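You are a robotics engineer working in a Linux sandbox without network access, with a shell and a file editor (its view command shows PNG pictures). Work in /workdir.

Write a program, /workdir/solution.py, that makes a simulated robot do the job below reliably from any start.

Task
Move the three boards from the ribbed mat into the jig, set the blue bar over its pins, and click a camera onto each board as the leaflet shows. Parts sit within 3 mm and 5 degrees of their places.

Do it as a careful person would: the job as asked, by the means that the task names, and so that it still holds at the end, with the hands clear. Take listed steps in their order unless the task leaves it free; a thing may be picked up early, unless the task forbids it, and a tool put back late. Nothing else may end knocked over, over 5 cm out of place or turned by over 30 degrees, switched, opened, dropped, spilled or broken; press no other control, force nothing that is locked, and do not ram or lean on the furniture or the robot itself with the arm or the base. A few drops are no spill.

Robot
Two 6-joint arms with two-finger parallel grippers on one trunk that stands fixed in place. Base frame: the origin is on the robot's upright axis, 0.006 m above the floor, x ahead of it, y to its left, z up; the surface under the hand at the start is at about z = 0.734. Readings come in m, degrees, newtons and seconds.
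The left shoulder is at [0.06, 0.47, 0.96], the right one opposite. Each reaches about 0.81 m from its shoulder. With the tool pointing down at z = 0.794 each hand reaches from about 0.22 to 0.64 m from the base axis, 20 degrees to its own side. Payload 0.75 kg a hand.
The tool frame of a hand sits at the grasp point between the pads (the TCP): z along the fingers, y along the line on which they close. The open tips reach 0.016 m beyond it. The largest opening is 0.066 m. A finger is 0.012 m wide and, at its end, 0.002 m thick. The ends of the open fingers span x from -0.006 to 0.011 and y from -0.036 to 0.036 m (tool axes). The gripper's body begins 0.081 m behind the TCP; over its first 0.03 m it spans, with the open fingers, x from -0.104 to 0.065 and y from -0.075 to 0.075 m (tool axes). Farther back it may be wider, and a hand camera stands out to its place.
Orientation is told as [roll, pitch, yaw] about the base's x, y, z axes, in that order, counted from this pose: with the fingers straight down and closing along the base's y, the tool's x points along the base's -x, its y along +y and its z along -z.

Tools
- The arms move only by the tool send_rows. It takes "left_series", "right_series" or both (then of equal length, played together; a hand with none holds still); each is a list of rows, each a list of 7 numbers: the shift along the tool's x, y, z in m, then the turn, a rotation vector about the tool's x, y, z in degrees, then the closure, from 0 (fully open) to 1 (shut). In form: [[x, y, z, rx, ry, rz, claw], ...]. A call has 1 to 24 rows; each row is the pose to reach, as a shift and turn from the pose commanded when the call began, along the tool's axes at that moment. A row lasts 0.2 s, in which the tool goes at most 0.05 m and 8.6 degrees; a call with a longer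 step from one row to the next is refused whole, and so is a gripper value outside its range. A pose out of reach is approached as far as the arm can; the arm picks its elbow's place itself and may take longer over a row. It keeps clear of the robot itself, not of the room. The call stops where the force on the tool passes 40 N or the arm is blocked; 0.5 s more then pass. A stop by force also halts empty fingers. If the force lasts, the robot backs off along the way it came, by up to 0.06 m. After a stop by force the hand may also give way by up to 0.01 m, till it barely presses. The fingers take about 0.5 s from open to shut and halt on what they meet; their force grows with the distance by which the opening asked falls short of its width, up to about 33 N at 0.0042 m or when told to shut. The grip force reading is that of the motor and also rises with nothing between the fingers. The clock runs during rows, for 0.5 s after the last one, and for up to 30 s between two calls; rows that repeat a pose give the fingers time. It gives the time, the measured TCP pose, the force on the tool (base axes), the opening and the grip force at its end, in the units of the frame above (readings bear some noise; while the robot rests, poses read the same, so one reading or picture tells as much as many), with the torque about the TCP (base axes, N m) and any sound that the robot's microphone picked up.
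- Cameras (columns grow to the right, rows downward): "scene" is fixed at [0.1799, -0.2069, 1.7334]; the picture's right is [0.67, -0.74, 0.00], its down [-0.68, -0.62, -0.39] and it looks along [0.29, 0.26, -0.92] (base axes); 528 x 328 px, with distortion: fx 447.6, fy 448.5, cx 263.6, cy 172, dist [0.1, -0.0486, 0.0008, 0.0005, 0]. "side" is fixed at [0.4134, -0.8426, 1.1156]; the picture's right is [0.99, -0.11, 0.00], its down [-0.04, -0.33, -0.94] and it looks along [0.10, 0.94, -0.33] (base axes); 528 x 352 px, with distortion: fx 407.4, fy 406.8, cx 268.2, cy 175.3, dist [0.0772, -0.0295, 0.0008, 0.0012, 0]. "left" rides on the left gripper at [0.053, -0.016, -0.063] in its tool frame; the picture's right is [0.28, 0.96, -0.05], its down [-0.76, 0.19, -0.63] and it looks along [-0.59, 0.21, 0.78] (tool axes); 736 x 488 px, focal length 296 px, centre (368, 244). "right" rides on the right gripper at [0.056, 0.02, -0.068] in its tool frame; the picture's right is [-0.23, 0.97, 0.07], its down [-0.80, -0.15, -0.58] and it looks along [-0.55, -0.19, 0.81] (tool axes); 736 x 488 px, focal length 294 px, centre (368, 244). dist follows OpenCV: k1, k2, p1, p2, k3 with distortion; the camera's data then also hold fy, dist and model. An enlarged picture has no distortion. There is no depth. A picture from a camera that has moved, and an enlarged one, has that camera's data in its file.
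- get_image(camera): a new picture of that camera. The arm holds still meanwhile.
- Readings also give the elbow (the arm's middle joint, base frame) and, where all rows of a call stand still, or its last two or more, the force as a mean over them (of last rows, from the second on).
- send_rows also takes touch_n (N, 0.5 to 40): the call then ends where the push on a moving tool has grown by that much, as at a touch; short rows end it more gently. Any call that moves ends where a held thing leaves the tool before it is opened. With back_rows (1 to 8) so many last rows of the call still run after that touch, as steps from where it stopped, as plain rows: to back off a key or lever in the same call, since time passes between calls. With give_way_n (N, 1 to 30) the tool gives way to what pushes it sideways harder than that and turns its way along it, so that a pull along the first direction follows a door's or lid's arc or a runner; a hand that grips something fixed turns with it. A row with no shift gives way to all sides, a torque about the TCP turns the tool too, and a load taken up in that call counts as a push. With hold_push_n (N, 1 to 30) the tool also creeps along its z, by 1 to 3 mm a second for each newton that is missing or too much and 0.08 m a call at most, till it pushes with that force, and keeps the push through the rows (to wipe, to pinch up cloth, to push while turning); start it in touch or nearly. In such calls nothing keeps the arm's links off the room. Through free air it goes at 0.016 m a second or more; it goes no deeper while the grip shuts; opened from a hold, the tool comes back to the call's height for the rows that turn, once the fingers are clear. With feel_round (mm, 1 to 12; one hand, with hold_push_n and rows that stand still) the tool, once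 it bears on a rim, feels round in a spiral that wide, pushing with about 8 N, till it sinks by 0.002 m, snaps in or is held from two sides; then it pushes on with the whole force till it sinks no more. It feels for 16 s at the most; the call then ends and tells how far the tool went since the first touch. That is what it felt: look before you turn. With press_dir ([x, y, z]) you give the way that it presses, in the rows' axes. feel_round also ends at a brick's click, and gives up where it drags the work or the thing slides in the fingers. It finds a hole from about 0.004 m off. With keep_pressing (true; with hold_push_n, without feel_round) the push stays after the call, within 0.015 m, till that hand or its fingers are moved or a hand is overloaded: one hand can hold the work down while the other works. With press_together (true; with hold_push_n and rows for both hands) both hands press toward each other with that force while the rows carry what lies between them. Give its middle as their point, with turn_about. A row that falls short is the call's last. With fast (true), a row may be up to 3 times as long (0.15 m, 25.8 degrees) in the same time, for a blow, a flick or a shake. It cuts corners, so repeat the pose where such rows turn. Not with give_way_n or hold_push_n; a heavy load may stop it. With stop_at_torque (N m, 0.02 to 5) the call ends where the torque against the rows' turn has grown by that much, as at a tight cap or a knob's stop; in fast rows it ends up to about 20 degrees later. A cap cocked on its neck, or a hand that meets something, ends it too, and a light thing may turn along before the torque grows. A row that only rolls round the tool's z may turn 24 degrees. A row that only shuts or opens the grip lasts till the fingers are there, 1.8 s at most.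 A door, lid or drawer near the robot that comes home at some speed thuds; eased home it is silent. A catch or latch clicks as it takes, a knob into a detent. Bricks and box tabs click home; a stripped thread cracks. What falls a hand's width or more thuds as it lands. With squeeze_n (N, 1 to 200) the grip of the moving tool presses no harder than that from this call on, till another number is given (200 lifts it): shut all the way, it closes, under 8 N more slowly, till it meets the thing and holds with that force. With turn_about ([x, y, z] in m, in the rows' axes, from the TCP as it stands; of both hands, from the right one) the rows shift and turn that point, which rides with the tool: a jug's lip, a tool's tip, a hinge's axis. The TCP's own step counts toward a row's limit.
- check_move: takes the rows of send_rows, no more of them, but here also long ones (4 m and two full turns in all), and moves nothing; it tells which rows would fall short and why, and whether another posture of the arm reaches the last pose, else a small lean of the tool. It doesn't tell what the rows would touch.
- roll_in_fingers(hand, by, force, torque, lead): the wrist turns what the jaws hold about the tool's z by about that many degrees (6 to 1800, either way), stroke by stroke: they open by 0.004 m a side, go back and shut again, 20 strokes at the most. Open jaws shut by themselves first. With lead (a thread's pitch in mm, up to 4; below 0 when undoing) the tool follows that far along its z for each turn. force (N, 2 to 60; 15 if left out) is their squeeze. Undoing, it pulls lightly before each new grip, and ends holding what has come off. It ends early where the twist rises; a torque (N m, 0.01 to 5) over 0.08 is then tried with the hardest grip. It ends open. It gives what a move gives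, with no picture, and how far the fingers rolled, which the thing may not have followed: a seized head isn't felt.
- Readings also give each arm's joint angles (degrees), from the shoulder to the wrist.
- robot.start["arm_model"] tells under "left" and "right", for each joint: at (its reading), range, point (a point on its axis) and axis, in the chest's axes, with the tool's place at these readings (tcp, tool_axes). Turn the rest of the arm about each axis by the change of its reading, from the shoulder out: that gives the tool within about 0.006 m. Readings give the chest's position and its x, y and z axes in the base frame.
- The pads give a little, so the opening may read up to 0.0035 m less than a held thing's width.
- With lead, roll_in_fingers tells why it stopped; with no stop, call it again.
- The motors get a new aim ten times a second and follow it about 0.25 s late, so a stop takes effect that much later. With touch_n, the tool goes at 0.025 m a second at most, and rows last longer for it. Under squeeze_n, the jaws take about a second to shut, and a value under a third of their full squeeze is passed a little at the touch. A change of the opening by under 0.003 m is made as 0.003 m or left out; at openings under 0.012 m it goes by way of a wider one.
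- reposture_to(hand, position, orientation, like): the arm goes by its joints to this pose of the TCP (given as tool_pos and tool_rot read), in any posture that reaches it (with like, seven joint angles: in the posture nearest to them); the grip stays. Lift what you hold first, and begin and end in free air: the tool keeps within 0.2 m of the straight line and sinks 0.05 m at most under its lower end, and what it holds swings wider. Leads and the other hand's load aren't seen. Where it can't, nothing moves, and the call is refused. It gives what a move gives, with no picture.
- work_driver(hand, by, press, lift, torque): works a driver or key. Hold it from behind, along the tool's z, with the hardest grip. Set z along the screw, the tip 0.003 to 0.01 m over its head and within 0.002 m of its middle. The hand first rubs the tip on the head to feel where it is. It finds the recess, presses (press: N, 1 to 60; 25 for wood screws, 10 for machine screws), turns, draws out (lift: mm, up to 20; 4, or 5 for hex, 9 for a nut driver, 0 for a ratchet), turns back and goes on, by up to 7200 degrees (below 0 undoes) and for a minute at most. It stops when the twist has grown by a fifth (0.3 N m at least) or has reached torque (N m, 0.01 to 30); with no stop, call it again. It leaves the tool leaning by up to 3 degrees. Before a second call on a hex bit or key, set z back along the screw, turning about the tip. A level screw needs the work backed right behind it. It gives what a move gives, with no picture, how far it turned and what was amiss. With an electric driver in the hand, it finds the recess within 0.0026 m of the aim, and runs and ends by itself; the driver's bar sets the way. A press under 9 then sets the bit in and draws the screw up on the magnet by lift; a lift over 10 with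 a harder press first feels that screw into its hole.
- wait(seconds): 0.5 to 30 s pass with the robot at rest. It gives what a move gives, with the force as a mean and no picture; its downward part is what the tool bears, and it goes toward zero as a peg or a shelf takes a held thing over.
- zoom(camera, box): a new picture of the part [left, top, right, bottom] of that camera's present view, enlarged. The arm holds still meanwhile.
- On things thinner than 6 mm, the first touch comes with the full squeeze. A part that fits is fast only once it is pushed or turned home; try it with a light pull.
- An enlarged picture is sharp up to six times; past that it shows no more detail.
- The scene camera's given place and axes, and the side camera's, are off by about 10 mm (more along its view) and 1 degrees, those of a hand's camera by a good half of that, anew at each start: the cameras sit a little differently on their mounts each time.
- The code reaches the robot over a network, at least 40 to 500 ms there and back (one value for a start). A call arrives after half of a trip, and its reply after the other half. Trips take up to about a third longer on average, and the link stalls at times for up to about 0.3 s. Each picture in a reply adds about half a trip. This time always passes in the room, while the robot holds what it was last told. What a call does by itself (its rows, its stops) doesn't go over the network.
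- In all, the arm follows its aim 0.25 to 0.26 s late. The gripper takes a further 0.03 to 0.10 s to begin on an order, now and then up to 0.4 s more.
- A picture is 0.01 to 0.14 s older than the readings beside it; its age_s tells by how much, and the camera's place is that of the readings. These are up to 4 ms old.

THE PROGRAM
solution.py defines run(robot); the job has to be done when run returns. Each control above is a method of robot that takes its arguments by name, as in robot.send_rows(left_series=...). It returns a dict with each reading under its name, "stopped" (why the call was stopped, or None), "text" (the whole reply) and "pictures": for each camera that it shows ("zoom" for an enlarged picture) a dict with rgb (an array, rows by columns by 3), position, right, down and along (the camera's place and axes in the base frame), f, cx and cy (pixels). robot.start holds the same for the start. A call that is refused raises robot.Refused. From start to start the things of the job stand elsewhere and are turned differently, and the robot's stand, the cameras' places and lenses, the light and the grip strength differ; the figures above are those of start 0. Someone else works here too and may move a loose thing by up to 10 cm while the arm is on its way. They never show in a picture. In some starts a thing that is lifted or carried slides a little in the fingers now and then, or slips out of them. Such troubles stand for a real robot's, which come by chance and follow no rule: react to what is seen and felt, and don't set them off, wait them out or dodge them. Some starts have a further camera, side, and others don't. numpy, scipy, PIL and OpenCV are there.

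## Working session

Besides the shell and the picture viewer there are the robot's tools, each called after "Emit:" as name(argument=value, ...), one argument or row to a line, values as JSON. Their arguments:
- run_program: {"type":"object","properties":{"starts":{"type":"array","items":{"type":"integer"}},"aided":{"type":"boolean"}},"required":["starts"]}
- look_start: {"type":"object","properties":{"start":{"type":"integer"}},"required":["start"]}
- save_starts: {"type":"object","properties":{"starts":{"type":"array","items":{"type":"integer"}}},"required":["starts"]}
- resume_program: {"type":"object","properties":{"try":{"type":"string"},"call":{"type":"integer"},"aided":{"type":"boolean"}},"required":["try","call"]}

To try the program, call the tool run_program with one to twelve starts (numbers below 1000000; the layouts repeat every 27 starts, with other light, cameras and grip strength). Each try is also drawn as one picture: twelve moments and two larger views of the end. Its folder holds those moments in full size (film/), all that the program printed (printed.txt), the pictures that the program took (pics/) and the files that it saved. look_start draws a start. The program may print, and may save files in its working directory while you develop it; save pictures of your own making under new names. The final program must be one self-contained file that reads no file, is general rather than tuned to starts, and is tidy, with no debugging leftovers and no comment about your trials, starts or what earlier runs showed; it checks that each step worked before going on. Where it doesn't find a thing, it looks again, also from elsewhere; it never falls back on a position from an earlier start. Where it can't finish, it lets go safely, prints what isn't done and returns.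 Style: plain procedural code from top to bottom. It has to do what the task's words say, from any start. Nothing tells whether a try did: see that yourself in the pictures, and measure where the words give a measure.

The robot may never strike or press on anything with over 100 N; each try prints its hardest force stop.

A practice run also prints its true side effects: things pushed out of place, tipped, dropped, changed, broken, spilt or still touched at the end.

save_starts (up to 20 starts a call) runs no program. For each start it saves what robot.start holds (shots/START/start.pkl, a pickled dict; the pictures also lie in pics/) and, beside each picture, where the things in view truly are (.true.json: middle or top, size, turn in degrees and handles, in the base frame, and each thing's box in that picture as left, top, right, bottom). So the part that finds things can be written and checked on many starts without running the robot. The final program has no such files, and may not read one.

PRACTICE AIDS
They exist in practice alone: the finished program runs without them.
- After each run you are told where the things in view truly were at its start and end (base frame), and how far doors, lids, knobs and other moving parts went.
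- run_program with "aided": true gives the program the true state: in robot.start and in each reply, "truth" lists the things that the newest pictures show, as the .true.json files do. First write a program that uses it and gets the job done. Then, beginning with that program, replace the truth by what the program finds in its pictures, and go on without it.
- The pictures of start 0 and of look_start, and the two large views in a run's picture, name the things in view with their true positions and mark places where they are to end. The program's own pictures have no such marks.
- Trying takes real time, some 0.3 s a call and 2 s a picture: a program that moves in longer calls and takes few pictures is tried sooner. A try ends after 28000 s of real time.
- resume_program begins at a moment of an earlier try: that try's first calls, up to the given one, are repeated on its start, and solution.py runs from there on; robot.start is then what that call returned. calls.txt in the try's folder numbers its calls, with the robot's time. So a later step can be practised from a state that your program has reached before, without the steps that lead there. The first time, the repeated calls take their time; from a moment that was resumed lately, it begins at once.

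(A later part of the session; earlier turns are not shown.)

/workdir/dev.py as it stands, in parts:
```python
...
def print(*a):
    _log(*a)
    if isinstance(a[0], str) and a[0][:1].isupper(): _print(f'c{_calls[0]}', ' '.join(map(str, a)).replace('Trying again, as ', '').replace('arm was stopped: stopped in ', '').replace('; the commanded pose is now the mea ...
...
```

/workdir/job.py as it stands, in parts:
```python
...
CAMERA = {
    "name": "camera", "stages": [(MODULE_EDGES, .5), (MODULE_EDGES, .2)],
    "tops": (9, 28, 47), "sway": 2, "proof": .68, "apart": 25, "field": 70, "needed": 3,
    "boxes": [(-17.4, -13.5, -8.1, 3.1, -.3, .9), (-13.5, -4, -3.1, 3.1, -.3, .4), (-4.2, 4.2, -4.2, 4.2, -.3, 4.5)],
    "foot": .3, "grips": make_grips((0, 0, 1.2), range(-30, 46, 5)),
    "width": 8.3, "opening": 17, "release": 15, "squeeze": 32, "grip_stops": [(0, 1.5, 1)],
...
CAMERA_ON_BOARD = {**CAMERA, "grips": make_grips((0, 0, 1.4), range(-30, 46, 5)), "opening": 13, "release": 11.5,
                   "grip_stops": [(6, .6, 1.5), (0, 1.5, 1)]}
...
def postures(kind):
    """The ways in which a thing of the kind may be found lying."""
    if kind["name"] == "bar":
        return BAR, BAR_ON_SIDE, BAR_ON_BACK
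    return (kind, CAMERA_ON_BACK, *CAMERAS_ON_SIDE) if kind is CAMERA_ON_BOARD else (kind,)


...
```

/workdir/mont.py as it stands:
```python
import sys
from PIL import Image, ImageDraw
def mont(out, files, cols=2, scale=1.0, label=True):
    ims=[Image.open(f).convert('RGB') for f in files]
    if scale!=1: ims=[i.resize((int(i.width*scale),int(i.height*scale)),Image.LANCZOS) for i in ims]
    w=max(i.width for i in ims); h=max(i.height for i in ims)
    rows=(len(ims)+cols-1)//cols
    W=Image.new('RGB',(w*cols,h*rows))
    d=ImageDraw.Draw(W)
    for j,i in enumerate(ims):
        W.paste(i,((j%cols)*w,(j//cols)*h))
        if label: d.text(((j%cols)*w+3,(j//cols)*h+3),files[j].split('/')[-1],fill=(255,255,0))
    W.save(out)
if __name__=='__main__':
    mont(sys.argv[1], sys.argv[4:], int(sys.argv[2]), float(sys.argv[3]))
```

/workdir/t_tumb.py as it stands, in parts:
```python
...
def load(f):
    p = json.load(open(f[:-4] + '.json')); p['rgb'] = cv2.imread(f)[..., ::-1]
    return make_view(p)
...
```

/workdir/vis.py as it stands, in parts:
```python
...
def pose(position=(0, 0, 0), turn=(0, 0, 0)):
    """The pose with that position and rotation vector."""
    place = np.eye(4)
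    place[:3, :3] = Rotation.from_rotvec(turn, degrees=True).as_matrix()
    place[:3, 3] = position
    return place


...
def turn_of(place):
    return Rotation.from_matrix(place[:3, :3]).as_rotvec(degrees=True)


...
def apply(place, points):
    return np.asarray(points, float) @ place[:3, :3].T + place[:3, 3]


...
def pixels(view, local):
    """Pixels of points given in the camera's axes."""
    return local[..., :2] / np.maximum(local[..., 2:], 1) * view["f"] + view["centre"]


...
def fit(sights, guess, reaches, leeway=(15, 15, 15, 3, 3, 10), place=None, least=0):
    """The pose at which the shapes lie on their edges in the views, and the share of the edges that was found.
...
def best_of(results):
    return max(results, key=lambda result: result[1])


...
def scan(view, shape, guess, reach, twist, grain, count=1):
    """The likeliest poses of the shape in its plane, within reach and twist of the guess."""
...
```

View /workdir/v/a.png

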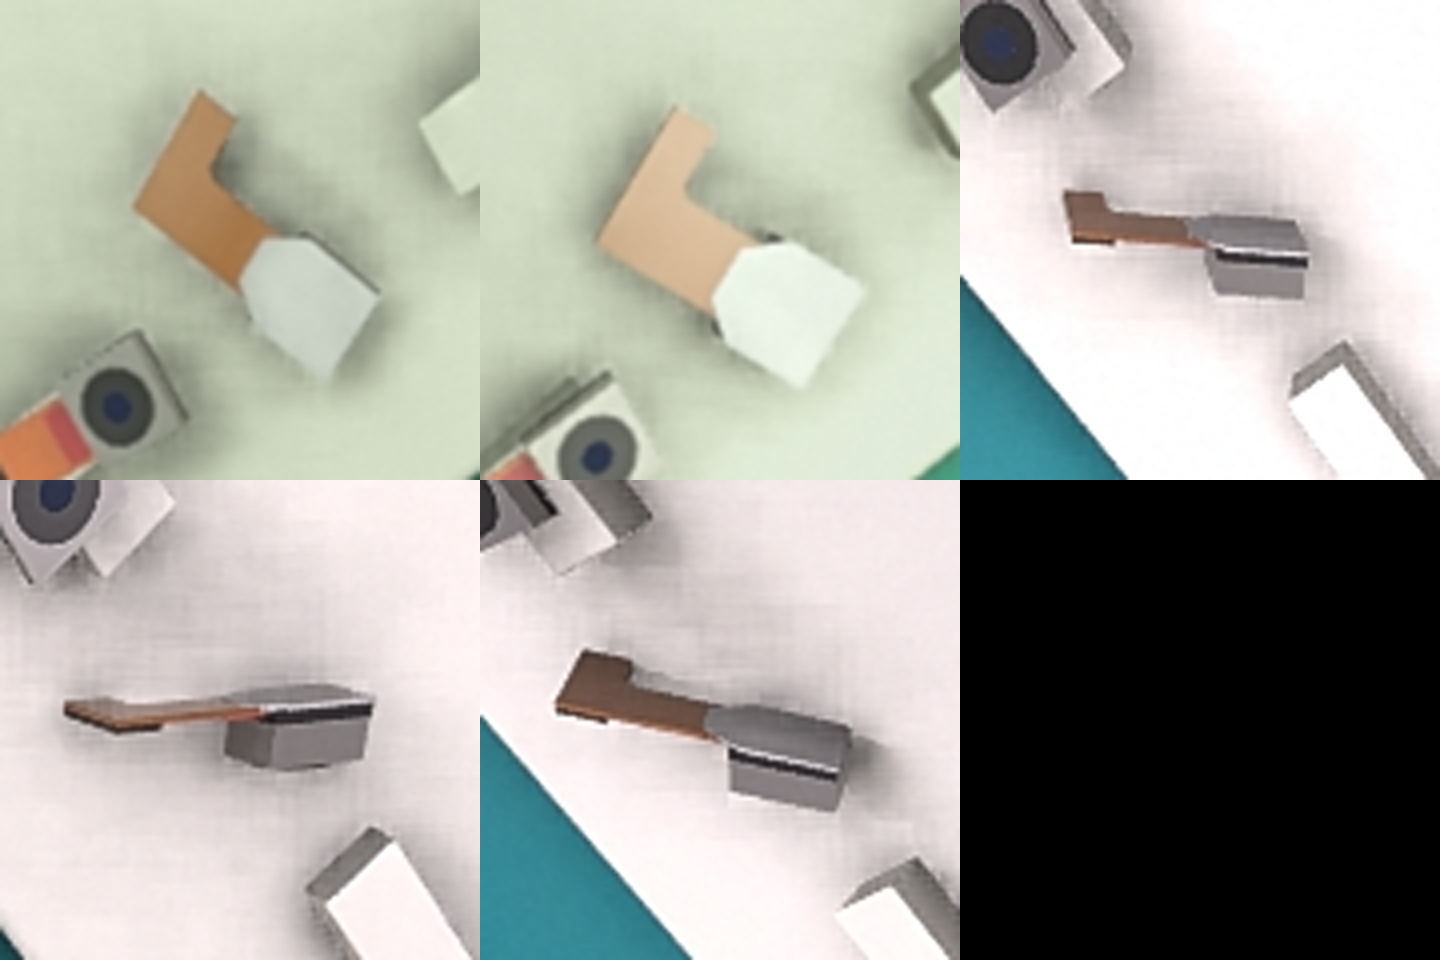

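```bash
cd /workdir && cat > t_rest.py <<'E'
import sys, time
from t_tumb import *
cases=[('keep/136_start2130/pics/c568.png',(191,121),(158,138)),('keep/136_start2130/pics/c571.png',(1416-1030,131),(1383-1030,157)),
 ('keep/136_start2131/pics/c464.png',(778-515,512-341),(733-515,474-341)),('keep/136_start2131/pics/c466.png',(1456-1030,415-341),(1412-1030,373-341))]
def ray(v,px,z):
    d=v['pose'][:3,:3]@np.r_[(np.array(px)/.7-v['centre'])/v['f'],1]; o=v['pose'][:3,3]
    return o+d*(z-o[2])/d[2]
if __name__=='__main__':
  for f,px,other in cases:
    v=load(f); bench=736
    tgt=ray(v,px,bench+18); o=ray(v,other,bench+30)
    print(f,'eye',v['pose'][:3,3],'f',round(v['f']),'target',tgt,'other',o,'apart',norm(tgt-o).round(1))
    for i,posture in enumerate(postures(CAMERA_ON_BOARD)):
        shape,grain=posture['stages'][0]
        reaches, leeway = grain * np.array([6, 4, 3, 2, 1.4, 1]), (40, 40, 20, 4, 4, 15)
        for top in CAMERA['tops']:
            for g in scan(v,shape,pose((tgt[0]+20,tgt[1]+10,bench+top)),70,180,grain,8):
                if norm(pixels(v,apply(inv(v['pose']),g[:3,3]))*.7-px)<14:
                    p,s=best_of(fit([(v,shape)],g@pose(turn=(0,0,y)),reaches,leeway) for y in (0,90))
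                    print('  posture',i,'top',top,g[:3,3],turn_of(g),'->',p[:3,3],turn_of(p),round(s,2))
E
time python t_rest.py; cat t_side.py | head -40; cat mot.py | sed -n 1,60p
```

```text
keep/136_start2130/pics/c568.png eye [ 430.1 -273.   963.3] f 558 target [ 470.5 -288.6  754. ] other [ 477.6 -302.5  766. ] apart 19.7
  posture 1 top 9 [ 471.  -288.1  745. ] [ 0.   0.  62.1] -> [ 472.8 -288.6  739.3] [-0.3 -2.3 61.3] 1.0
  posture 1 top 28 [ 467.5 -286.6  764. ] [ 0.   0.  62.1] -> [ 472.8 -288.5  739.4] [-0.1 -2.4 61.3] 1.0
keep/136_start2130/pics/c571.png eye [ 428.6 -346.4  962.7] f 595 target [ 472.8 -290.9  754. ] other [ 480.5 -306.9  766. ] apart 21.4
  posture 1 top 9 [ 473.8 -289.4  745. ] [ 0.   0.  62.1] -> [ 474.3 -289.3  745. ] [-1.   0.7 61.4] 1.0
  posture 1 top 28 [ 470.3 -293.9  764. ] [ 0.   0.  62.1] -> [ 474.2 -289.4  745.4] [-1.1  1.  61.4] 1.0
keep/136_start2131/pics/c464.png eye [ 459.1 -422.3  973.7] f 541 target [ 516.3 -462.5  754. ] other [ 491.6 -478.1  766. ] apart 31.6
  posture 0 top 47 [ 506.3 -458.5  783. ] [ 0.   0.  69.2] -> [ 507.5 -458.   782.6] [ 0.5  0.4 65.5] 0.22
  posture 2 top 9 [ 514.6 -463.4  745. ] [ 0.   0.  72.8] -> [ 512.3 -461.5  753.3] [ 4.6  3.5 72.5] 0.66
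keep/136_start2131/pics/c466.png eye [ 468.6 -501.3  972.2] f 526 target [ 507.7 -456.4  754. ] other [ 483.1 -474.1  766. ] apart 32.5
  posture 0 top 28 [ 502.7 -463.9  764. ] [ 0.   0.  55.4] -> [ 503.2 -462.4  762.8] [-0.1  0.  57.4] 0.2
  posture 0 top 47 [ 500.2 -465.9  783. ] [ 0.   0.  55.4] -> [ 501.7 -463.8  773.5] [ 0.   0.  57.4] 0.21
  posture 2 top 9 [ 504.9 -455.2  745. ] [ 0.   0.  70.8] -> [ 506.1 -454.9  742. ] [-0.3 -0.4 68.8] 0.71
  posture 2 top 28 [ 501.1 -459.7  764. ] [ 0.   0.  72.8] -> [ 504.4 -456.9  751.6] [-0.6 -0.2 68.8] 0.7
  posture 2 top 47 [ 497.6 -463.6  783. ] [ 0.   0.  72.8] -> [ 501.7 -460.   765.7] [ 0.6  0.4 69.8] 0.63
  posture 3 top 9 [ 506.7 -459.   745. ] [ 0.   0.  71.1] -> [ 510.6 -454.3  728.8] [ 0.6  0.5 71.6] 0.79
  posture 3 top 28 [ 503.5 -462.2  764. ] [ 0.   0.  71.1] -> [ 508.  -457.4  744.7] [-0.   0.1 71.8] 0.75
  posture 3 top 47 [ 500.4 -465.7  783. ] [ 0.   0.  68.9] -> [ 505. -461.  763.] [-0.8 -0.4 72.2] 0.75
import pickle
from job import *
np.set_printoptions(suppress=True, precision=1)
vs=pickle.load(open('keep/side_views.pkl','rb')); ims=[]
for i,v in enumerate(vs[:20]):
    v['rgb']=np.float32(v['rgb'])
    right=v['tag'][0]=='right'; g=pose((397,-233,733),(0,0,-44)) if right else pose((574,-5,757),(0,0,-6))
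    res=[]
    for k in CAMERAS_ON_SIDE:
        res.append(home_in(v,k,[g,g@pose(turn=(0,0,180))],22,10))
    j=0; p,s=res[j]
    print(i,v['tag'],f'{s:.2f} other {res[1-j][1]:.2f}',p[:3,3],turn_of(inv(g)@p))
    if i%2:
        im=np.uint8(v['rgb']); loc=apply(inv(v['pose'])@p,(-6,0,5)); u=pixels(v,loc); sc=220/(28*v['f']/loc[2]); M=np.array([[sc,0,110-sc*u[0]],[0,sc,110-sc*u[1]]])
        im=cv2.warpAffine(im,M,(220,220))
        pts,e,a,f=match_edges(v,CAMERAS_ON_SIDE[j]['stages'][-1][0],p,.25); at=pixels(v,apply(inv(v['pose'])@p,pts)); good=f&(abs(((at-e)*a).sum(1))<1.5)
        for (x,y),gd in zip(at*sc+M[:,2],good): cv2.circle(im,(int(x*8),int(y*8)),7,(0,255,0) if gd else (255,0,255),-1,16,3)
        ims.append(im)
cv2.imwrite('v/a.png',np.vstack([np.hstack(ims[i:i+5]) for i in (0,5)])[...,::-1])
from vis import *

# ---------------------------------------------------------------- the arms
# Hand poses are those of the middle of the finger tips, with the axes of the tool. An arm's record holds where its
# "hand" is read, the "aim" it was last given, a learnt "trim" for its joints and its camera's "mount" on the hand.

TIP = pose((2.05, 0, 16))
DOWN = pose(turn=(0, 180, 0))
SHOULDERS = {"left": np.array([60, 470, 960]), "right": np.array([60, -470, 960])}
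OTHER = {"left": "right", "right": "left"}
UPPER_ARM, FOREARM, WRIST = 305.8, 300.0, pose((0, 0, 199.7)) @ TIP
WIDEST = 66
SHOULDER_STOP = 81.2
FINGER_ROOT = np.array([(-26, 5, -53), (-26, 30, -53), (8, 5, -62), (8, 30, -62),
                        (10, 5, -85), (10, 48, -85), (-26, 5, -100), (-26, 48, -100)])
STIFFNESS = np.array([43, 240, 230, 65, 85, 10])  # of the joints, in N m per radian


class Mishap(Exception):
    """A step did not work out."""


def wrist_of(side, hands):
    return (hands @ inv(WRIST))[..., :3, 3] - SHOULDERS[side]


def joints_for(side, hands):
    x, y, z = wrist_of(side, hands).T
    cosine = (x * x + y * y + z * z - UPPER_ARM ** 2 - FOREARM ** 2) / (2 * UPPER_ARM * FOREARM)
    swing, bend = np.arctan2(y, x), np.arccos(np.clip(cosine, -1, 1))
    lift = np.arctan2(np.hypot(x, y), z) - np.arctan2(FOREARM * np.sin(bend), UPPER_ARM + FOREARM * np.cos(bend))
    wrist = Rotation.from_euler("ZY", np.c_[swing, lift + bend]).inv() * Rotation.from_matrix(hands[:, :3, :3])
    return np.degrees(np.c_[swing, lift, bend, wrist.as_euler("ZYZ")])


def hand_at(side, q):
    return (pose(SHOULDERS[side], (0, 0, q[0])) @ pose(turn=(0, q[1], 0)) @ pose((0, 0, UPPER_ARM), (0, q[2], 0))
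            @ pose((0, 0, FOREARM), (0, 0, q[3])) @ pose(turn=(0, q[4], 0)) @ pose(turn=(0, 0, q[5])) @ WRIST)


def spare_reach(side, hands):
    """How far each hand pose is from the arm's limits, in about mm."""
    q = joints_for(side, hands)
    return np.min([598 - norm(wrist_of(side, hands), axis=1), 2 * (81 - q[:, 1]), 2 * (150 - abs(q[:, 3])),
                   2 * (q[:, 4] - 12), 2 * (124 - q[:, 4]), 2 * (172 - abs(q[:, 5]))], axis=0)


def note(arm, reply):
    side = arm["side"]
    turn = Rotation.from_euler("xyz", reply[side + "_tool_rot"], degrees=True).as_rotvec(degrees=True)
    arm["hand"] = pose(1000 * np.array(reply[side + "_tool_pos"]), turn) @ DOWN @ TIP
    arm["width"] = 1000 * reply[side + "_width"]
    arm["reply"] = reply


def give(q):
    """How far the joints sag under the arm's weight, and how far friction holds them back."""
    out = UPPER_ARM * np.sin(np.radians(q[1])) + FOREARM * np.sin(np.radians(q[1] + q[2]))
    return np.array([0, out / 380, .5, 0, .1, 0]), np.array([.27, out / 640, .45, .03, .05, .15])

real	0m32.691s
user	0m32.193s
sys	0m0.636s
```

```bash
cd /workdir; echo; cat keep/136_start2132/printed.txt; ls runs/136_start2132 runs/136_start2132/pics | head -20; sed -n 60,248p mot.py
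```

```text
Trying again, as the bar was not seen where it was expected
Trying again, as the camera is not seen on its seat
Trying again, as the camera is not in the fingers
Trying again, as the camera is not in the fingers
Trying again, as the camera snapped in under the closing fingers
Not done: camera 2
runs/136_start2132:
calls.txt
film
film.png
pics
printed.txt
solution.py

runs/136_start2132/pics:
000_left.json
000_left.png
000_right.json
000_right.png
000_scene.json
000_scene.png
000_side.json
000_side.png
006_left.json
006_left.png
007_zoom.json


def joints_now(arm):
    return joints_for(arm["side"], arm["hand"][None])[0]


def call(arm, control, **arguments):
    try:
        return getattr(arm["robot"], control)(**arguments)
    except arm["robot"].Refused as refusal:
        raise Mishap(f"the robot refused a call: {refusal}") from None


def take_aim(arm):
    """Gives the arm an absolute aim where it stands, from which later rows are counted; rights a reversed wrist."""
    side, last = arm["side"], arm["reply"]
    *upper_joints, roll, bend, twist = last[side + "_joint angles"]
    wrist = (roll, bend, twist) if bend > 0 else (roll % 360 - 180, -bend, twist % 360 - 180)
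    reply = call(arm, "reposture_to", hand=side, position=list(last[side + "_tool_pos"]),
                 orientation=list(last[side + "_tool_rot"]), like=[*upper_joints, *wrist])
    arm["aim"], arm["trim"] = arm["hand"], np.zeros(6)
    note(arm, reply)


def send(arm, aims, **options):
    for first in range(0, len(aims), 24):
        steps = [TIP @ inv(arm["aim"]) @ aim @ inv(TIP) for aim in aims[first:first + 24]]
        rows = [[*(step[:3, 3] / 1000).tolist(), *turn_of(step).tolist(), arm["claw"]] for step in steps]
        note(arm, call(arm, "send_rows", **{arm["side"] + "_series": rows}, **options))
        arm["aim"] = aims[first:first + 24][-1]
        arm["heard"] += arm["reply"]["text"]
        arm["stops"] = arm["stops"] + 1 if arm["reply"]["stopped"] else 0
        if arm["stops"]:
            arm["aim"] = arm["hand"]
            arm["knocks"] += "force" in arm["reply"]["stopped"]
            raise Mishap(f"the {arm['side']} arm was stopped: {arm['reply']['stopped']}")


def drive(arm, angles, step, free=True):
    """Leads the joints through the angles, aimed ahead by their sag and friction; in free air it learns the rest."""
    side, start = arm["side"], joints_now(arm)
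    ways = np.clip(np.diff([start, *angles], axis=0) * len(angles) / 0.03, -1, 1)
    aims = [arm["aim"]]
    for q, way in zip(angles, ways):
        sag, friction = give(q)
        aim = q + arm["trim"] - sag + friction * way
        aim[1] = min(aim[1], SHOULDER_STOP)
        aims += between(aims[-1], hand_at(side, aim), step)
    send(arm, aims[1:] + aims[-1:] * 3)
    if free and aim[1] < SHOULDER_STOP:
        reached = joints_now(arm)
        lead = angles[-1] + friction * ways[-1] - reached
        turned = (reached - start) * ways[-1] > 0.12
        due = np.where(turned, friction * ways[-1], np.clip(lead, -friction, friction))
        arm["trim"] += 0.3 * np.clip(lead - due, -1, 1)


def glide(arm, *goals):
    hands = [hand for start, end in zip((arm["hand"], *goals), goals) for hand in between(start, end, 6)]
    drive(arm, joints_for(arm["side"], np.array(hands)), 12)


def nudge(arm, goal, free=True):
    """A short exact move: the sticky swing and elbow joints rest, as long as that tilts the hand only a little."""
    side, q, moving = arm["side"], joints_now(arm), [1, 3, 4, 5]
    start = q.copy()
    for _ in range(3):
        hands = [hand_at(side, angles) for angles in (q, *(q + 0.1 * np.eye(6)[moving]))]
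        misses = np.array([[*(goal - hand)[:3, 3], turn_of(goal @ inv(hand))[2]] for hand in hands])
        q[moving] += 0.1 * np.linalg.solve((misses[0] - misses[1:]).T, misses[0])
    if abs(q - start).max() > 10:
        q = joints_for(side, goal[None])[0]
    if q[1] > start[1] - 0.1:
        q[1] = max(q[1], start[1] + 0.03)
    drive(arm, [q], 1, free)


def bear_down(arm, force):
    """Aims the soft joints so far past where they stand that the finger tips press straight down with the force."""
    q = joints_now(arm)
    heights = np.array([hand_at(arm["side"], angles)[2, 3] for angles in (q, *(q + np.eye(6)))])
    levers = (heights[0] - heights[1:]) / np.radians(1) / 1000
    drive(arm, [q + np.degrees(force * levers / STIFFNESS)], 4, free=False)


def rattle(arm, radius):
    """Circles and twists the hand a little as it bears down, so that what it holds slides off a chamfer."""
    position, upright = arm["aim"][:3, 3], pose(turn=turn_of(arm["aim"]))
    circles = [pose(position + radius * np.array([np.cos(angle), np.sin(angle), 0]),
                    (0, 0, radius / 3 * np.sin(1.5 * angle))) @ upright for angle in np.arange(16) * np.pi / 4]
    send(arm, circles + [arm["aim"]] * 2)


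def between(start, end, step, spin=0):
    """Poses on the straight way to end; the turn about the vertical is made spin whole turns longer."""
    change = Rotation.from_matrix(end[:3, :3] @ start[:3, :3].T).as_quat(canonical=True)
    yaw = 2 * np.degrees(np.arctan2(change[2], change[3])) + 360 * spin
    tilt = turn_of(pose(turn=(0, 0, -yaw)) @ end @ inv(start))
    shift = end[:3, 3] - start[:3, 3]
    count = int(max(norm(shift) / step, np.hypot(yaw, norm(tilt)) / 6)) + 1
    upright = pose(turn=turn_of(start))
    return [pose(start[:3, 3] + k * shift, (0, 0, k * yaw)) @ pose(turn=k * tilt) @ upright
            for k in np.arange(1, count + 1) / count]


def open_to(arm, width):
    """Sets the opening that the fingers take during the next move."""
    arm["claw"] = float(np.clip(1 - width / WIDEST, 0, 1))


def set_opening(arm, width, **options):
    open_to(arm, width)
    send(arm, [arm["aim"]] * 3, **options)


def loosen(arm, width):
    """Opens the fingers a little and leaves them so; repeated rows would take them by way of a wider opening."""
    for _ in range(3):
        if arm["width"] < width - 2:
            open_to(arm, width)
            send(arm, [arm["aim"]])
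    open_to(arm, arm["width"])


# ---------------------------------------------------------------- the hand cameras


def hide(view, points):
    """Leaves out the part of the view that a body with these corners covers."""
    hull = cv2.convexHull(np.int32(pixels(view, apply(inv(view["pose"]), points))))
    cv2.fillConvexPoly(view["open"], hull, 0)


def finger_corners(width, side, depths):
    return np.array([(x, side * (width / 2 + y), -d) for d in depths
                     for x in (5.3 + .2 * d, -5.3 - .353 * d) for y in (.096 * d - .3, 1.9 + .45 * d)])


def hide_fingers(view, arm):
    for side in (1, -1):
        hide(view, apply(arm["hand"], finger_corners(arm["width"], side, (-.3, 70))))
        hide(view, apply(arm["hand"], (FINGER_ROOT + (0, arm["width"] / 2, 0)) * (1, side, 1)))


def blank_view(arm):
    """The part of its view that the fingers leave to the hand's camera, without a picture."""
    view = {**arm["lens"], "pose": arm["hand"] @ arm["mount"], "open": arm["lens"]["open"].copy()}
    hide_fingers(view, arm)
    return view


def look(arm, points=None, fingers=False):
    """A picture of the hand's camera, enlarged to the points if there are any."""
    camera, lens = arm["hand"] @ arm["mount"], arm["lens"]
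    if points is None:
        picture = call(arm, "get_image", camera=arm["side"])["pictures"][arm["side"]]
    else:
        size = np.array(lens["open"].shape[::-1])
        at = np.clip(pixels(lens, apply(inv(camera), points)), 0, size)
        extent = size * np.clip((np.ptp(at, axis=0) / size).max(), 1 / 6, 1)
        corner = np.clip((at.min(0) + at.max(0) - extent) / 2, 0, size - extent)
        box = np.r_[corner, corner + extent].tolist()
        picture = call(arm, "zoom", camera=arm["side"], box=box)["pictures"]["zoom"]
    view = {**make_view(picture), "pose": camera}
    if not fingers:
        hide_fingers(view, arm)
    return view


def calibrate(arm):
    """Finds the camera's true place on the hand from the outline of the fingers; tells whether they were made out."""
    given = arm["hand"] @ inv(TIP)
    shape, leeway = fingers_shape(arm["width"]), (6, 6, 8, .3, .3, .3)
    wide = look(arm, fingers=True)
    tool, _ = best_of(fit([(wide, shape)], given, (12, 10, 8, 6, 4, 3, 2, 1), leeway, given @ pose(shift))
                      for shift in product((-15, -5, 5, 15), repeat=3))
    close = look(arm, apply(tool, shape[shape[:, 2] > 0, :3]), fingers=True)
    tool, share = fit([(wide, shape), (close, shape)], given, (1, .6, .4, .3), leeway, tool)
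    if share > 0.6:
        arm["mount"] = inv(tool @ TIP) @ wide["pose"]
    return share > 0.6


def make_arm(robot, side):
    arm = {"robot": robot, "side": side, "claw": 0.0, "heard": "", "stops": 0, "knocks": 0,
           "lens": make_view(robot.start["pictures"][side])}
    note(arm, robot.start)
    arm["mount"] = inv(arm["hand"]) @ arm["lens"]["pose"]
    return arm
```

```bash
cd /workdir && cat pic.py lst.py; grep -l "snapped in under" keep/*/printed.txt keep/*/log.txt 2>/dev/null
```

```text
import sys,glob
def pic(run,call):
    calls=[l.split() for l in open(f'runs/{run}/calls.txt')]
    pics=sorted(glob.glob(f'runs/{run}/pics/*_zoom.png'),key=lambda f:int(f.split('/')[-1].split('_')[0]))
    ids=[int(c[0]) for c in calls if c[3]=='zoom']
    return pics[ids.index(call)-len(ids)]
if __name__=='__main__': print(*(pic(sys.argv[1],int(c)) for c in sys.argv[2:]))
import json, sys
from pic import pic
run, a, b = sys.argv[1], int(sys.argv[2]), int(sys.argv[3]); last = None
for l in open(f'runs/{run}/calls.txt'):
    c = l.split()
    if a <= int(c[0]) <= b:
        if c[3] == 'reposture_to': print(f'R{c[0]}', end=' ')
        if c[3] == 'zoom' and len(sys.argv) < 5:
            p = json.load(open(pic(run, int(c[0]))[:-4] + '.json')); s = str([round(1000 * x) for x in p['position']]).replace(' ', '')
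            if s != last: print(f"c{c[0]}{s}", end=' ')
            last = s
print()
keep/136_start2132/printed.txt
```

```bash
cd /workdir && python lst.py 136_start2132 425 570
```

```text
c426[575,-24,862] c433[574,-22,893] R436 c439[413,-145,973] c447[566,-17,933] c449[583,-13,902] c451[587,-10,878] c453[587,-10,875] c464[587,-11,867] c475[588,-11,866] R481 c485[415,-146,972] c493[567,-26,932] c495[584,-22,902] c497[587,-18,877] c502[587,-18,873] c510[587,-18,869] c518[588,-19,865] R524 c528[414,-148,971] c536[566,-26,933] c538[584,-21,901] c540[586,-18,877] c542[586,-18,870] c549[586,-19,867] c557[587,-18,865] R564 c566[572,-22,915] 
```

```bash
cd /workdir && python mont.py v/a.png 4 0.52 $(python pic.py 136_start2132 426 433 451 464 475 495 502 510 518 538 542 549 557 566)
```

```text
(no output)
```

View /workdir/v/a.png

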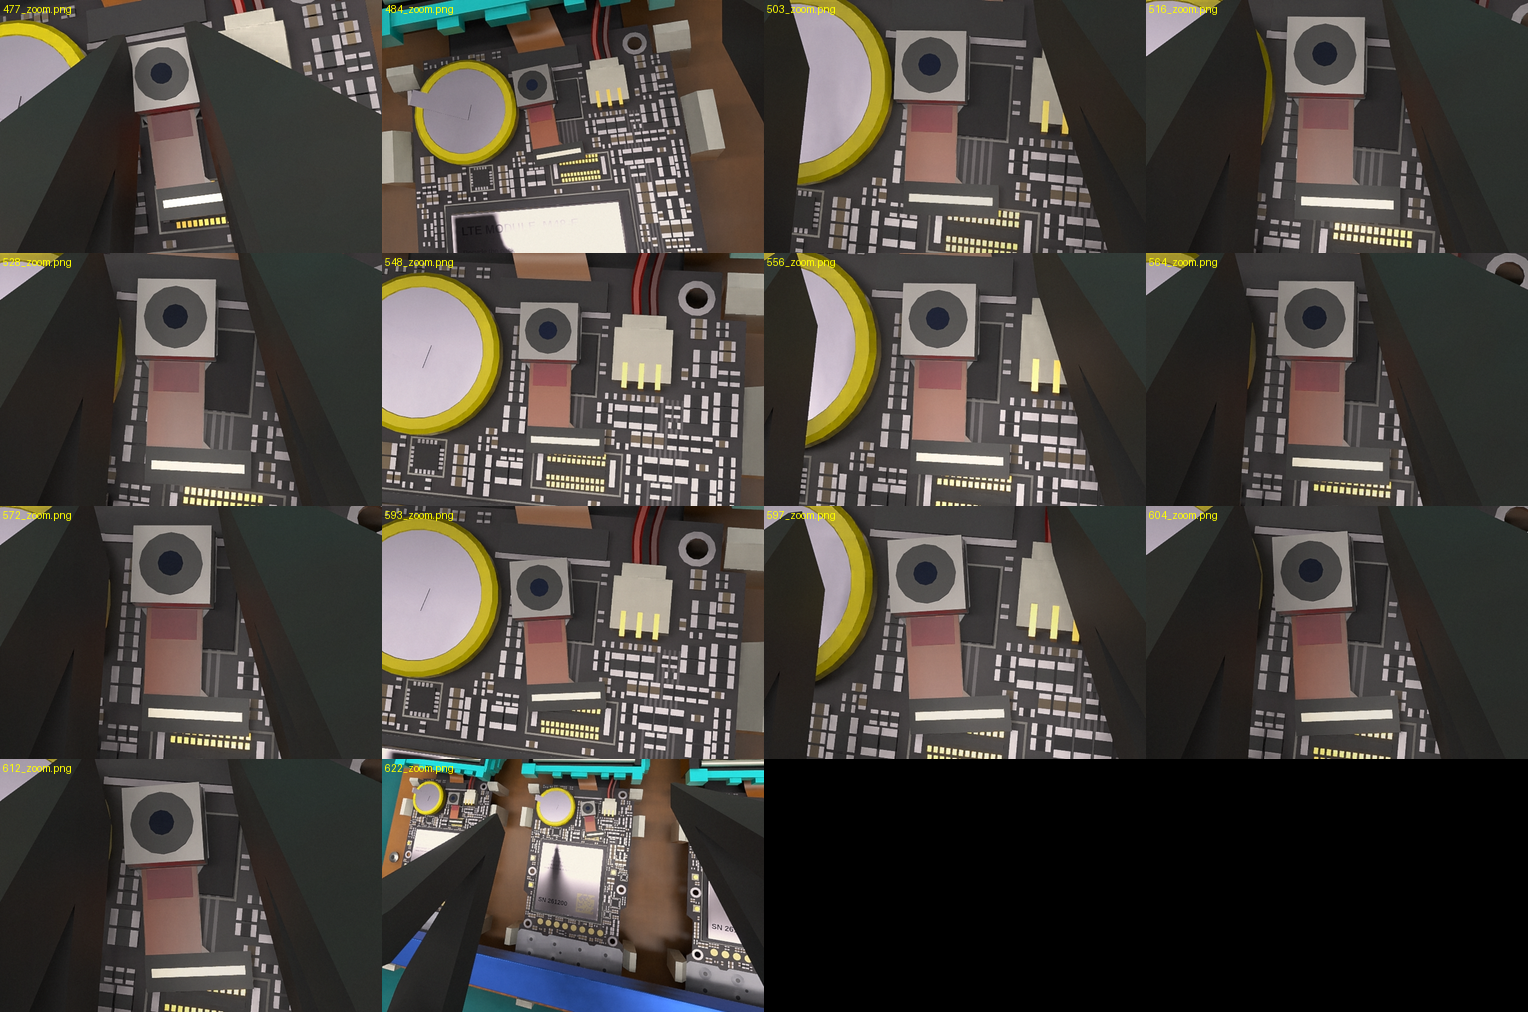

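```bash
cd /workdir
for d in keep/1{24,27,28,32,34,36}_*; do f=$d/printed.txt; [ -f $f ] || f=$d/log.txt; a=$(grep -c "camera was put aside" $f); b=$(grep -c "camera was not found again" $f); c=$(grep -c "camera is not seen on its seat" $f); e=$(grep -c "camera is not in the fingers" $f); [ $((a+b+c+e)) -gt 0 ] && echo $d aside $a lost $b offseat $c missed $e; done; ls -d keep/1{24,27,28,32,34,36}_* | wc -l
for l in 24 25 26; do for d in keep/1{24,27,32}_*; do s=${d##*start}; [ $((s%27)) = $l ] && echo $l $d $(ls $d | grep state | tr '\n' ' '); done; done; cat dev.py; cat kp.sh lg.sh
```

```text
keep/124_start1012 aside 0 lost 0 offseat 4 missed 0
keep/124_start1014 aside 0 lost 0 offseat 2 missed 0
keep/124_start1015 aside 0 lost 0 offseat 3 missed 0
keep/124_start1023 aside 0 lost 0 offseat 2 missed 0
keep/124_start1025 aside 0 lost 0 offseat 1 missed 0
keep/124_start1041 aside 0 lost 0 offseat 4 missed 0
keep/124_start1050 aside 0 lost 0 offseat 2 missed 0
keep/124_start1068 aside 0 lost 0 offseat 6 missed 0
keep/124_start1077 aside 0 lost 0 offseat 2 missed 0
keep/127_start1107 aside 0 lost 0 offseat 1 missed 0
keep/127_start1126 aside 0 lost 0 offseat 2 missed 0
keep/128_start2011 aside 0 lost 0 offseat 1 missed 0
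keep/128_start2015 aside 0 lost 0 offseat 0 missed 1
keep/128_start2017 aside 0 lost 0 offseat 1 missed 0
keep/128_start2022 aside 0 lost 0 offseat 5 missed 0
keep/132_start2104 aside 1 lost 0 offseat 0 missed 0
keep/132_start2110 aside 0 lost 0 offseat 2 missed 1
keep/134_start2115 aside 0 lost 0 offseat 1 missed 0
keep/134_start2119 aside 0 lost 0 offseat 3 missed 0
keep/134_start2120 aside 0 lost 0 offseat 1 missed 0
keep/134_start2121 aside 0 lost 0 offseat 7 missed 0
keep/134_start2122 aside 1 lost 0 offseat 0 missed 0
keep/136_start2129 aside 0 lost 0 offseat 1 missed 0
keep/136_start2130 aside 0 lost 1 offseat 0 missed 0
keep/136_start2131 aside 0 lost 1 offseat 0 missed 0
keep/136_start2132 aside 0 lost 0 offseat 1 missed 2
72
24 keep/124_start1023 state117.pkl state166.pkl state196.pkl state21.pkl state244.pkl state276.pkl state323.pkl state355.pkl state36.pkl state384.pkl state424.pkl state466.pkl state546.pkl state653.pkl state683.pkl state712.pkl state729.pkl state775.pkl state790.pkl state830.pkl state845.pkl state875.pkl state890.pkl
24 keep/124_start1050 state121.pkl state162.pkl state206.pkl state21.pkl state245.pkl state261.pkl state303.pkl state345.pkl state36.pkl state399.pkl state442.pkl state471.pkl state494.pkl state511.pkl state541.pkl state557.pkl state76.pkl
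24 keep/124_start1077 state141.pkl state174.pkl state21.pkl state293.pkl state324.pkl state341.pkl state381.pkl state421.pkl state474.pkl state568.pkl state591.pkl state613.pkl state63.pkl state630.pkl state658.pkl state671.pkl state96.pkl
24 keep/132_start2103 state133.pkl state164.pkl state212.pkl state247.pkl state25.pkl state292.pkl state329.pkl state346.pkl state395.pkl state433.pkl state462.pkl state488.pkl state507.pkl state542.pkl state558.pkl state66.pkl
25 keep/127_start1132 state140.pkl state170.pkl state217.pkl state23.pkl state250.pkl state264.pkl state307.pkl state320.pkl state350.pkl state365.pkl state395.pkl state412.pkl state67.pkl state99.pkl
25 keep/132_start2104 state119.pkl state161.pkl state195.pkl state241.pkl state26.pkl state271.pkl state285.pkl state332.pkl state345.pkl state512.pkl state536.pkl state551.pkl state590.pkl state610.pkl state624.pkl state90.pkl
26 keep/124_start1025 state123.pkl state159.pkl state201.pkl state233.pkl state249.pkl state289.pkl state330.pkl state34.pkl state370.pkl state390.pkl state450.pkl state47.pkl state476.pkl state495.pkl state81.pkl
26 keep/132_start2105 state124.pkl state162.pkl state205.pkl state24.pkl state242.pkl state258.pkl state306.pkl state346.pkl state376.pkl state38.pkl state397.pkl state427.pkl state440.pkl state81.pkl


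# ======== development hooks
import sys as _sys, pickle as _pickle, os as _os, traceback as _tb, time as _time
np.set_printoptions(suppress=True, precision=1, linewidth=200)
_n = [0]; _calls = [0]; _os.makedirs('ov', exist_ok=True)
_home_in = home_in
def _draw(view, shape, place, reach):
    im = np.clip(view['rgb'], 0, 255).astype(np.uint8); im[view['open'] == 0] = im[view['open'] == 0] // 2 + np.uint8((40, 0, 0))
    pts, edge, across, found = match_edges(view, shape, place, reach)
    if len(pts):
        at = pixels(view, apply(inv(view['pose']) @ place, pts)); good = found & (abs(((at - edge) * across).sum(1)) < 1.3)
        for (x, y), g in zip(at, good): cv2.circle(im, (int(round(x * 8)), int(round(y * 8))), 10, (0, 255, 0) if g else (255, 0, 255), -1, 16, 3)
    return im
def home_in(view, kind, guess, reach, twist):
    stages = kind['stages']; place, share = _home_in(view, kind, guess, reach, twist); _n[0] += 1; d = inv(guess[0]) @ place
    f = _sys._getframe(); names = []
    while f: names.append(f.f_code.co_name); f = f.f_back
    who = '<'.join([x for x in names[1:7] if x not in ('sight', 'locate', 'run', '_run', 'bring', 'seat_offset', 'check_seat')][:1])
    _log(f"  #{_n[0]} c{_calls[0]} {kind['name']}{kind['width'] if 'righted' in kind or 'way_out' in kind else 'B' if kind is CAMERA_ON_BACK else ''} {who} r{reach} q{share:.2f} d{d[:3, 3]} {turn_of(d)}")
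    cv2.imwrite(f'ov/{_n[0]}.jpg', _draw(view, shape_from(apply(inv(place), view['pose'][:3, 3]), stages[-1][0], kind), place, stages[-1][1])[..., ::-1])
    _pickle.dump((dict(view, rgb=cv2.imencode('.png', np.clip(view['rgb'] + .5, 0, 255).astype(np.uint8))[1], open=cv2.imencode('.png', view['open'])[1]), kind if kind['name'] == 'jig' or 'righted' in kind or 'way_out' in kind or kind is CAMERA_ON_BACK else kind['name'], guess, reach, twist, None, place, share), open(f'ov/{_n[0]}.pkl', 'wb'))
    return place, share
def _log(*a):
    with open('log.txt', 'a') as f: _print(*a, file=f)
_print = print
def print(*a):
    _log(*a)
    if isinstance(a[0], str) and a[0][:1].isupper(): _print(f'c{_calls[0]}', ' '.join(map(str, a)).replace('Trying again, as ', '').replace('arm was stopped: stopped in ', '').replace('; the commanded pose is now the measured one', '')[:100])
_drive = drive; _moves = []
def drive(arm, angles, step, free=True):
    m = dict(side=arm['side'], q0=joints_now(arm), want=np.array(angles), step=step, free=free, aim0=arm['aim'], trim=arm['trim'].copy(), hold='grip' in str([t.keys() for t in _cell.get('things', [])]))
    _drive(arm, angles, step, free); m.update(q1=joints_now(arm), aim1=arm['aim']); _moves.append(m); _pickle.dump(_moves, open('moves.pkl', 'wb'))
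_cell = {}
_set_up = set_up
def set_up(cell):
    global _cell
    _cell = cell; _set_up(cell)
_nudge = nudge
def nudge(arm, goal, free=True):
    d = (goal - arm['hand'])[:3, 3]; _nudge(arm, goal, free)
    _log(f"    nudge c{_calls[0]} {d} miss {(arm['hand'] - goal)[:3, 3]} spare {spare_reach(arm['side'], arm['hand'][None])} F{arm['reply'][arm['side'] + '_contact_force']} w{arm['width']:.1f}")
class _Robot:
    def __init__(s, r): s.r = r; s.start = r.start; s.Refused = r.Refused
    def __getattr__(s, k):
        def call(**kw):
            _calls[0] += 1; rep = getattr(s.r, k)(**kw)
            extra = [l for l in rep['text'].split('\n') if any(w in l.lower() for w in ('sound', 'heard', 'click', 'thud'))]
            if extra or rep.get('stopped'): _log('    !!', _calls[0], extra, rep.get('stopped'))
            return rep
        return call
KINDS = {k['name']: k for k in (BOARD, BAR, CAMERA, JIG, REST)}
def checkpoint(cell, label=''):
    state = dict(cell, jig=None, things=[dict(t, kind=t['kind']['name'], **({'stages': t['kind']['stages'], 'covers': t['kind']['covers']} if t['kind']['name'] == 'jig' else {})) for t in cell['things']],
                 arms={s: {k: v for k, v in a.items() if k not in ('robot', 'lens', 'reply', 'view')} | {'lens': {'f': a['lens']['f'], 'centre': a['lens']['centre'], 'shape': a['lens']['open'].shape}} for s, a in cell['arms'].items()})
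    _pickle.dump(state, open(f'state{_calls[0]}.pkl', 'wb')); _log(f'== state {_calls[0]} {label} cpu {_time.process_time():.0f}')
def restore(robot):
    global _cell
    import base64
    cell = _cell = _pickle.loads(base64.b64decode(_STATE)); _calls[0] = _CALL
    for t in cell['things']: t['kind'] = dict(JIG, stages=t.pop('stages'), covers=t.pop('covers')) if 'stages' in t else KINDS[t['kind']]
    for a in cell['arms'].values():
        a['robot'] = robot; a['stops'] = a['knocks'] = 0; a['lens']['open'] = np.ones(a['lens']['shape'], np.uint8)
    cell['jig'] = things_of(cell, JIG)[0]
    for t in cell['things']: t['old'] = 'seat' in t
    reply = robot.wait(seconds=0.5)
    for a in cell['arms'].values(): note(a, reply)
    return cell
_bring = bring
_settled = settled
def settled(jig, t): return t if t.get('old') else _settled(jig, t)
_search = search
def search(cell, kind, count, *a): return [] if count == 4 and things_of(cell, kind) else _search(cell, kind, count, *a)
def bring(cell, kind, *a):
    done = [t for t in things_of(cell, kind) if t.get('old') and distance(t['seat'], a[0][0]) < 10]
    if done and len(a) == 1: return done[0]
    held = [t for t in things_of(cell, kind) if 'grip' in t]
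    if held: a = a[0], held
    checkpoint(cell, kind['name']); return _bring(cell, kind, *a)
_set_in = set_in
def set_in(cell, *a):
    checkpoint(cell, 'set_in'); return _set_in(cell, *a)
_click_on = click_on
def click_on(cell, *a):
    checkpoint(cell, 'click_on'); return _click_on(cell, *a)
_tamp = tamp
def tamp(cell, *a):
    checkpoint(cell, 'tamp'); return _tamp(cell, *a)
_bring_over = bring_over
def bring_over(cell, arm, thing, seat):
    g = _bring_over(cell, arm, thing, seat); _log('tilt', turn_of(inv(seat) @ g), 'gripforce', arm['reply'][arm['side'] + '_grasp_force'], 'corner', min((apply(thing['grip'], (x, 0, 0)) for x in (-5, 5)), key=lambda p: p[2])); return g
_run = run
def run(robot):
    t = _time.time()
    try: _run(_Robot(robot))
    except Exception: _log(_tb.format_exc()); _print(_tb.format_exc()[-300:])
    _print('real', round(_time.time() - t), 'cpu', round(_time.process_time()))
_s = [0]
def snap(arm, cam='side', size=110, dz=-20):
    r = arm['robot']
    try: p = r.get_image(camera=cam)['pictures'][cam]
    except Exception: cam = 'scene'; p = r.get_image(camera=cam)['pictures'][cam]
    v = make_view(p); loc = apply(inv(v['pose']), arm['hand'][:3, 3] + (0, 0, dz)); u = pixels(v, loc); h, w = p['rgb'].shape[:2]
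    e = np.array([1, h / w]) * max(size * v['f'] / loc[2], w / 12); c = np.clip(u - e, 0, np.array([w, h]) - 2 * e)
    im = r.zoom(camera=cam, box=[*c.tolist(), *(c + 2 * e).tolist()])['pictures']['zoom']['rgb']; _s[0] += 1
    cv2.imwrite(f'ov/{1000 + _s[0]}.jpg', im[..., ::-1]); _log(f'  snap {1000 + _s[0]}')

_seat_offset = seat_offset
def seat_offset(arm, thing, *a):
    d = _seat_offset(arm, thing, *a); _log(_sys._getframe(1).f_code.co_name if 'grip' in thing else 'check', thing['kind']['name'], d[:3, 3], turn_of(d)); return d
_rattle = rattle
def rattle(arm, r):
    z = arm['hand'][:3, 3]; _rattle(arm, r); _log(f"    rattle c{_calls[0]} {r:.1f} moved {arm['hand'][:3, 3] - z}")
_fit = fit
def fit(sights, *a):
    r = _fit(sights, *a)
    if len(sights) == 2: _log(f'calibrate q{r[1]:.2f}')
    return r
_glide = glide
def glide(arm, *goals):
    z = arm['hand'][:3, 3]; _glide(arm, *goals)
    if _sys._getframe(1).f_code.co_name == 'let_go' and arm['width'] < 14.5: _log(f"    out c{_calls[0]} moved {arm['hand'][:3, 3] - z} F{arm['reply'][arm['side'] + '_contact_force']} w{arm['width']:.1f} g{arm['reply'][arm['side'] + '_grasp_force']}")
_plan = plan
def plan(cell, thing, seats):
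    way = _plan(cell, thing, seats); g = way['grip']
    _log('plan', thing['kind']['name'], thing['place'][:3, 3], f"cost {way['cost']:.1f}", way['side'], f"lean {np.degrees(np.arctan2(g[0, 2], -g[2, 2])):.0f}", 'flip' if g[0, 0] > 0 else 'normal', ('spot', way['spot'][:3, 3].round().tolist(), round(yaw_of(way['spot']))) if 'spot' in way else '')
    return way
_bear_down = bear_down
def bear_down(arm, force):
    z = arm['hand'][:3, 3]; _bear_down(arm, force)
    if force: _log(f"    press c{_calls[0]} {force:.0f} moved {arm['hand'][:3, 3] - z} F{arm['reply'][arm['side'] + '_contact_force']} q{joints_now(arm)[1:3]} w{arm['width']:.1f}")
_on_seat = on_seat
def on_seat(cell, arm, thing, seat, *a):
    if _sys._getframe(1).f_locals.get('camera', {}).get('old'): return True
    return _on_seat(cell, arm, thing, seat, *a)
_send = send
def send(arm, aims, **o):
    z = arm['hand'][:3, 3]
    try: _send(arm, aims, **o)
    finally:
        if _sys._getframe(1).f_code.co_name in ('loosen', 'slip_out'): _log(f"    {_sys._getframe(1).f_code.co_name} c{_calls[0]} moved {arm['hand'][:3, 3] - z} F{arm['reply'][arm['side'] + '_contact_force']} w{arm['width']:.1f} g{arm['reply'][arm['side'] + '_grasp_force']}")
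_admit = admit
def admit(cell, arm, thing):
    global fit
    keep = fit
    def fit(*a):
        r = keep(*a); _log(f"admit c{_calls[0]} {thing['kind']['name']} w{thing['kind'].get('width')} {thing['place'][:3, 3]} card q{r[1]:.2f}"); return r
    try: _admit(cell, arm, thing)
    finally: fit = keep
for d in runs/$1_start*; do n=$(basename $d); mkdir -p keep/$n; cp -r $d/ov $d/*.pkl $d/*.txt keep/$n/ 2>/dev/null; done
awk -v a=$2 -v b=$3 '{ if (match($0, / c[0-9]+ /)) c = substr($0, RSTART + 2, RLENGTH - 3) + 0; if (c >= a && c <= b) print }' keep/$1/log.txt | cut -c1-160
```

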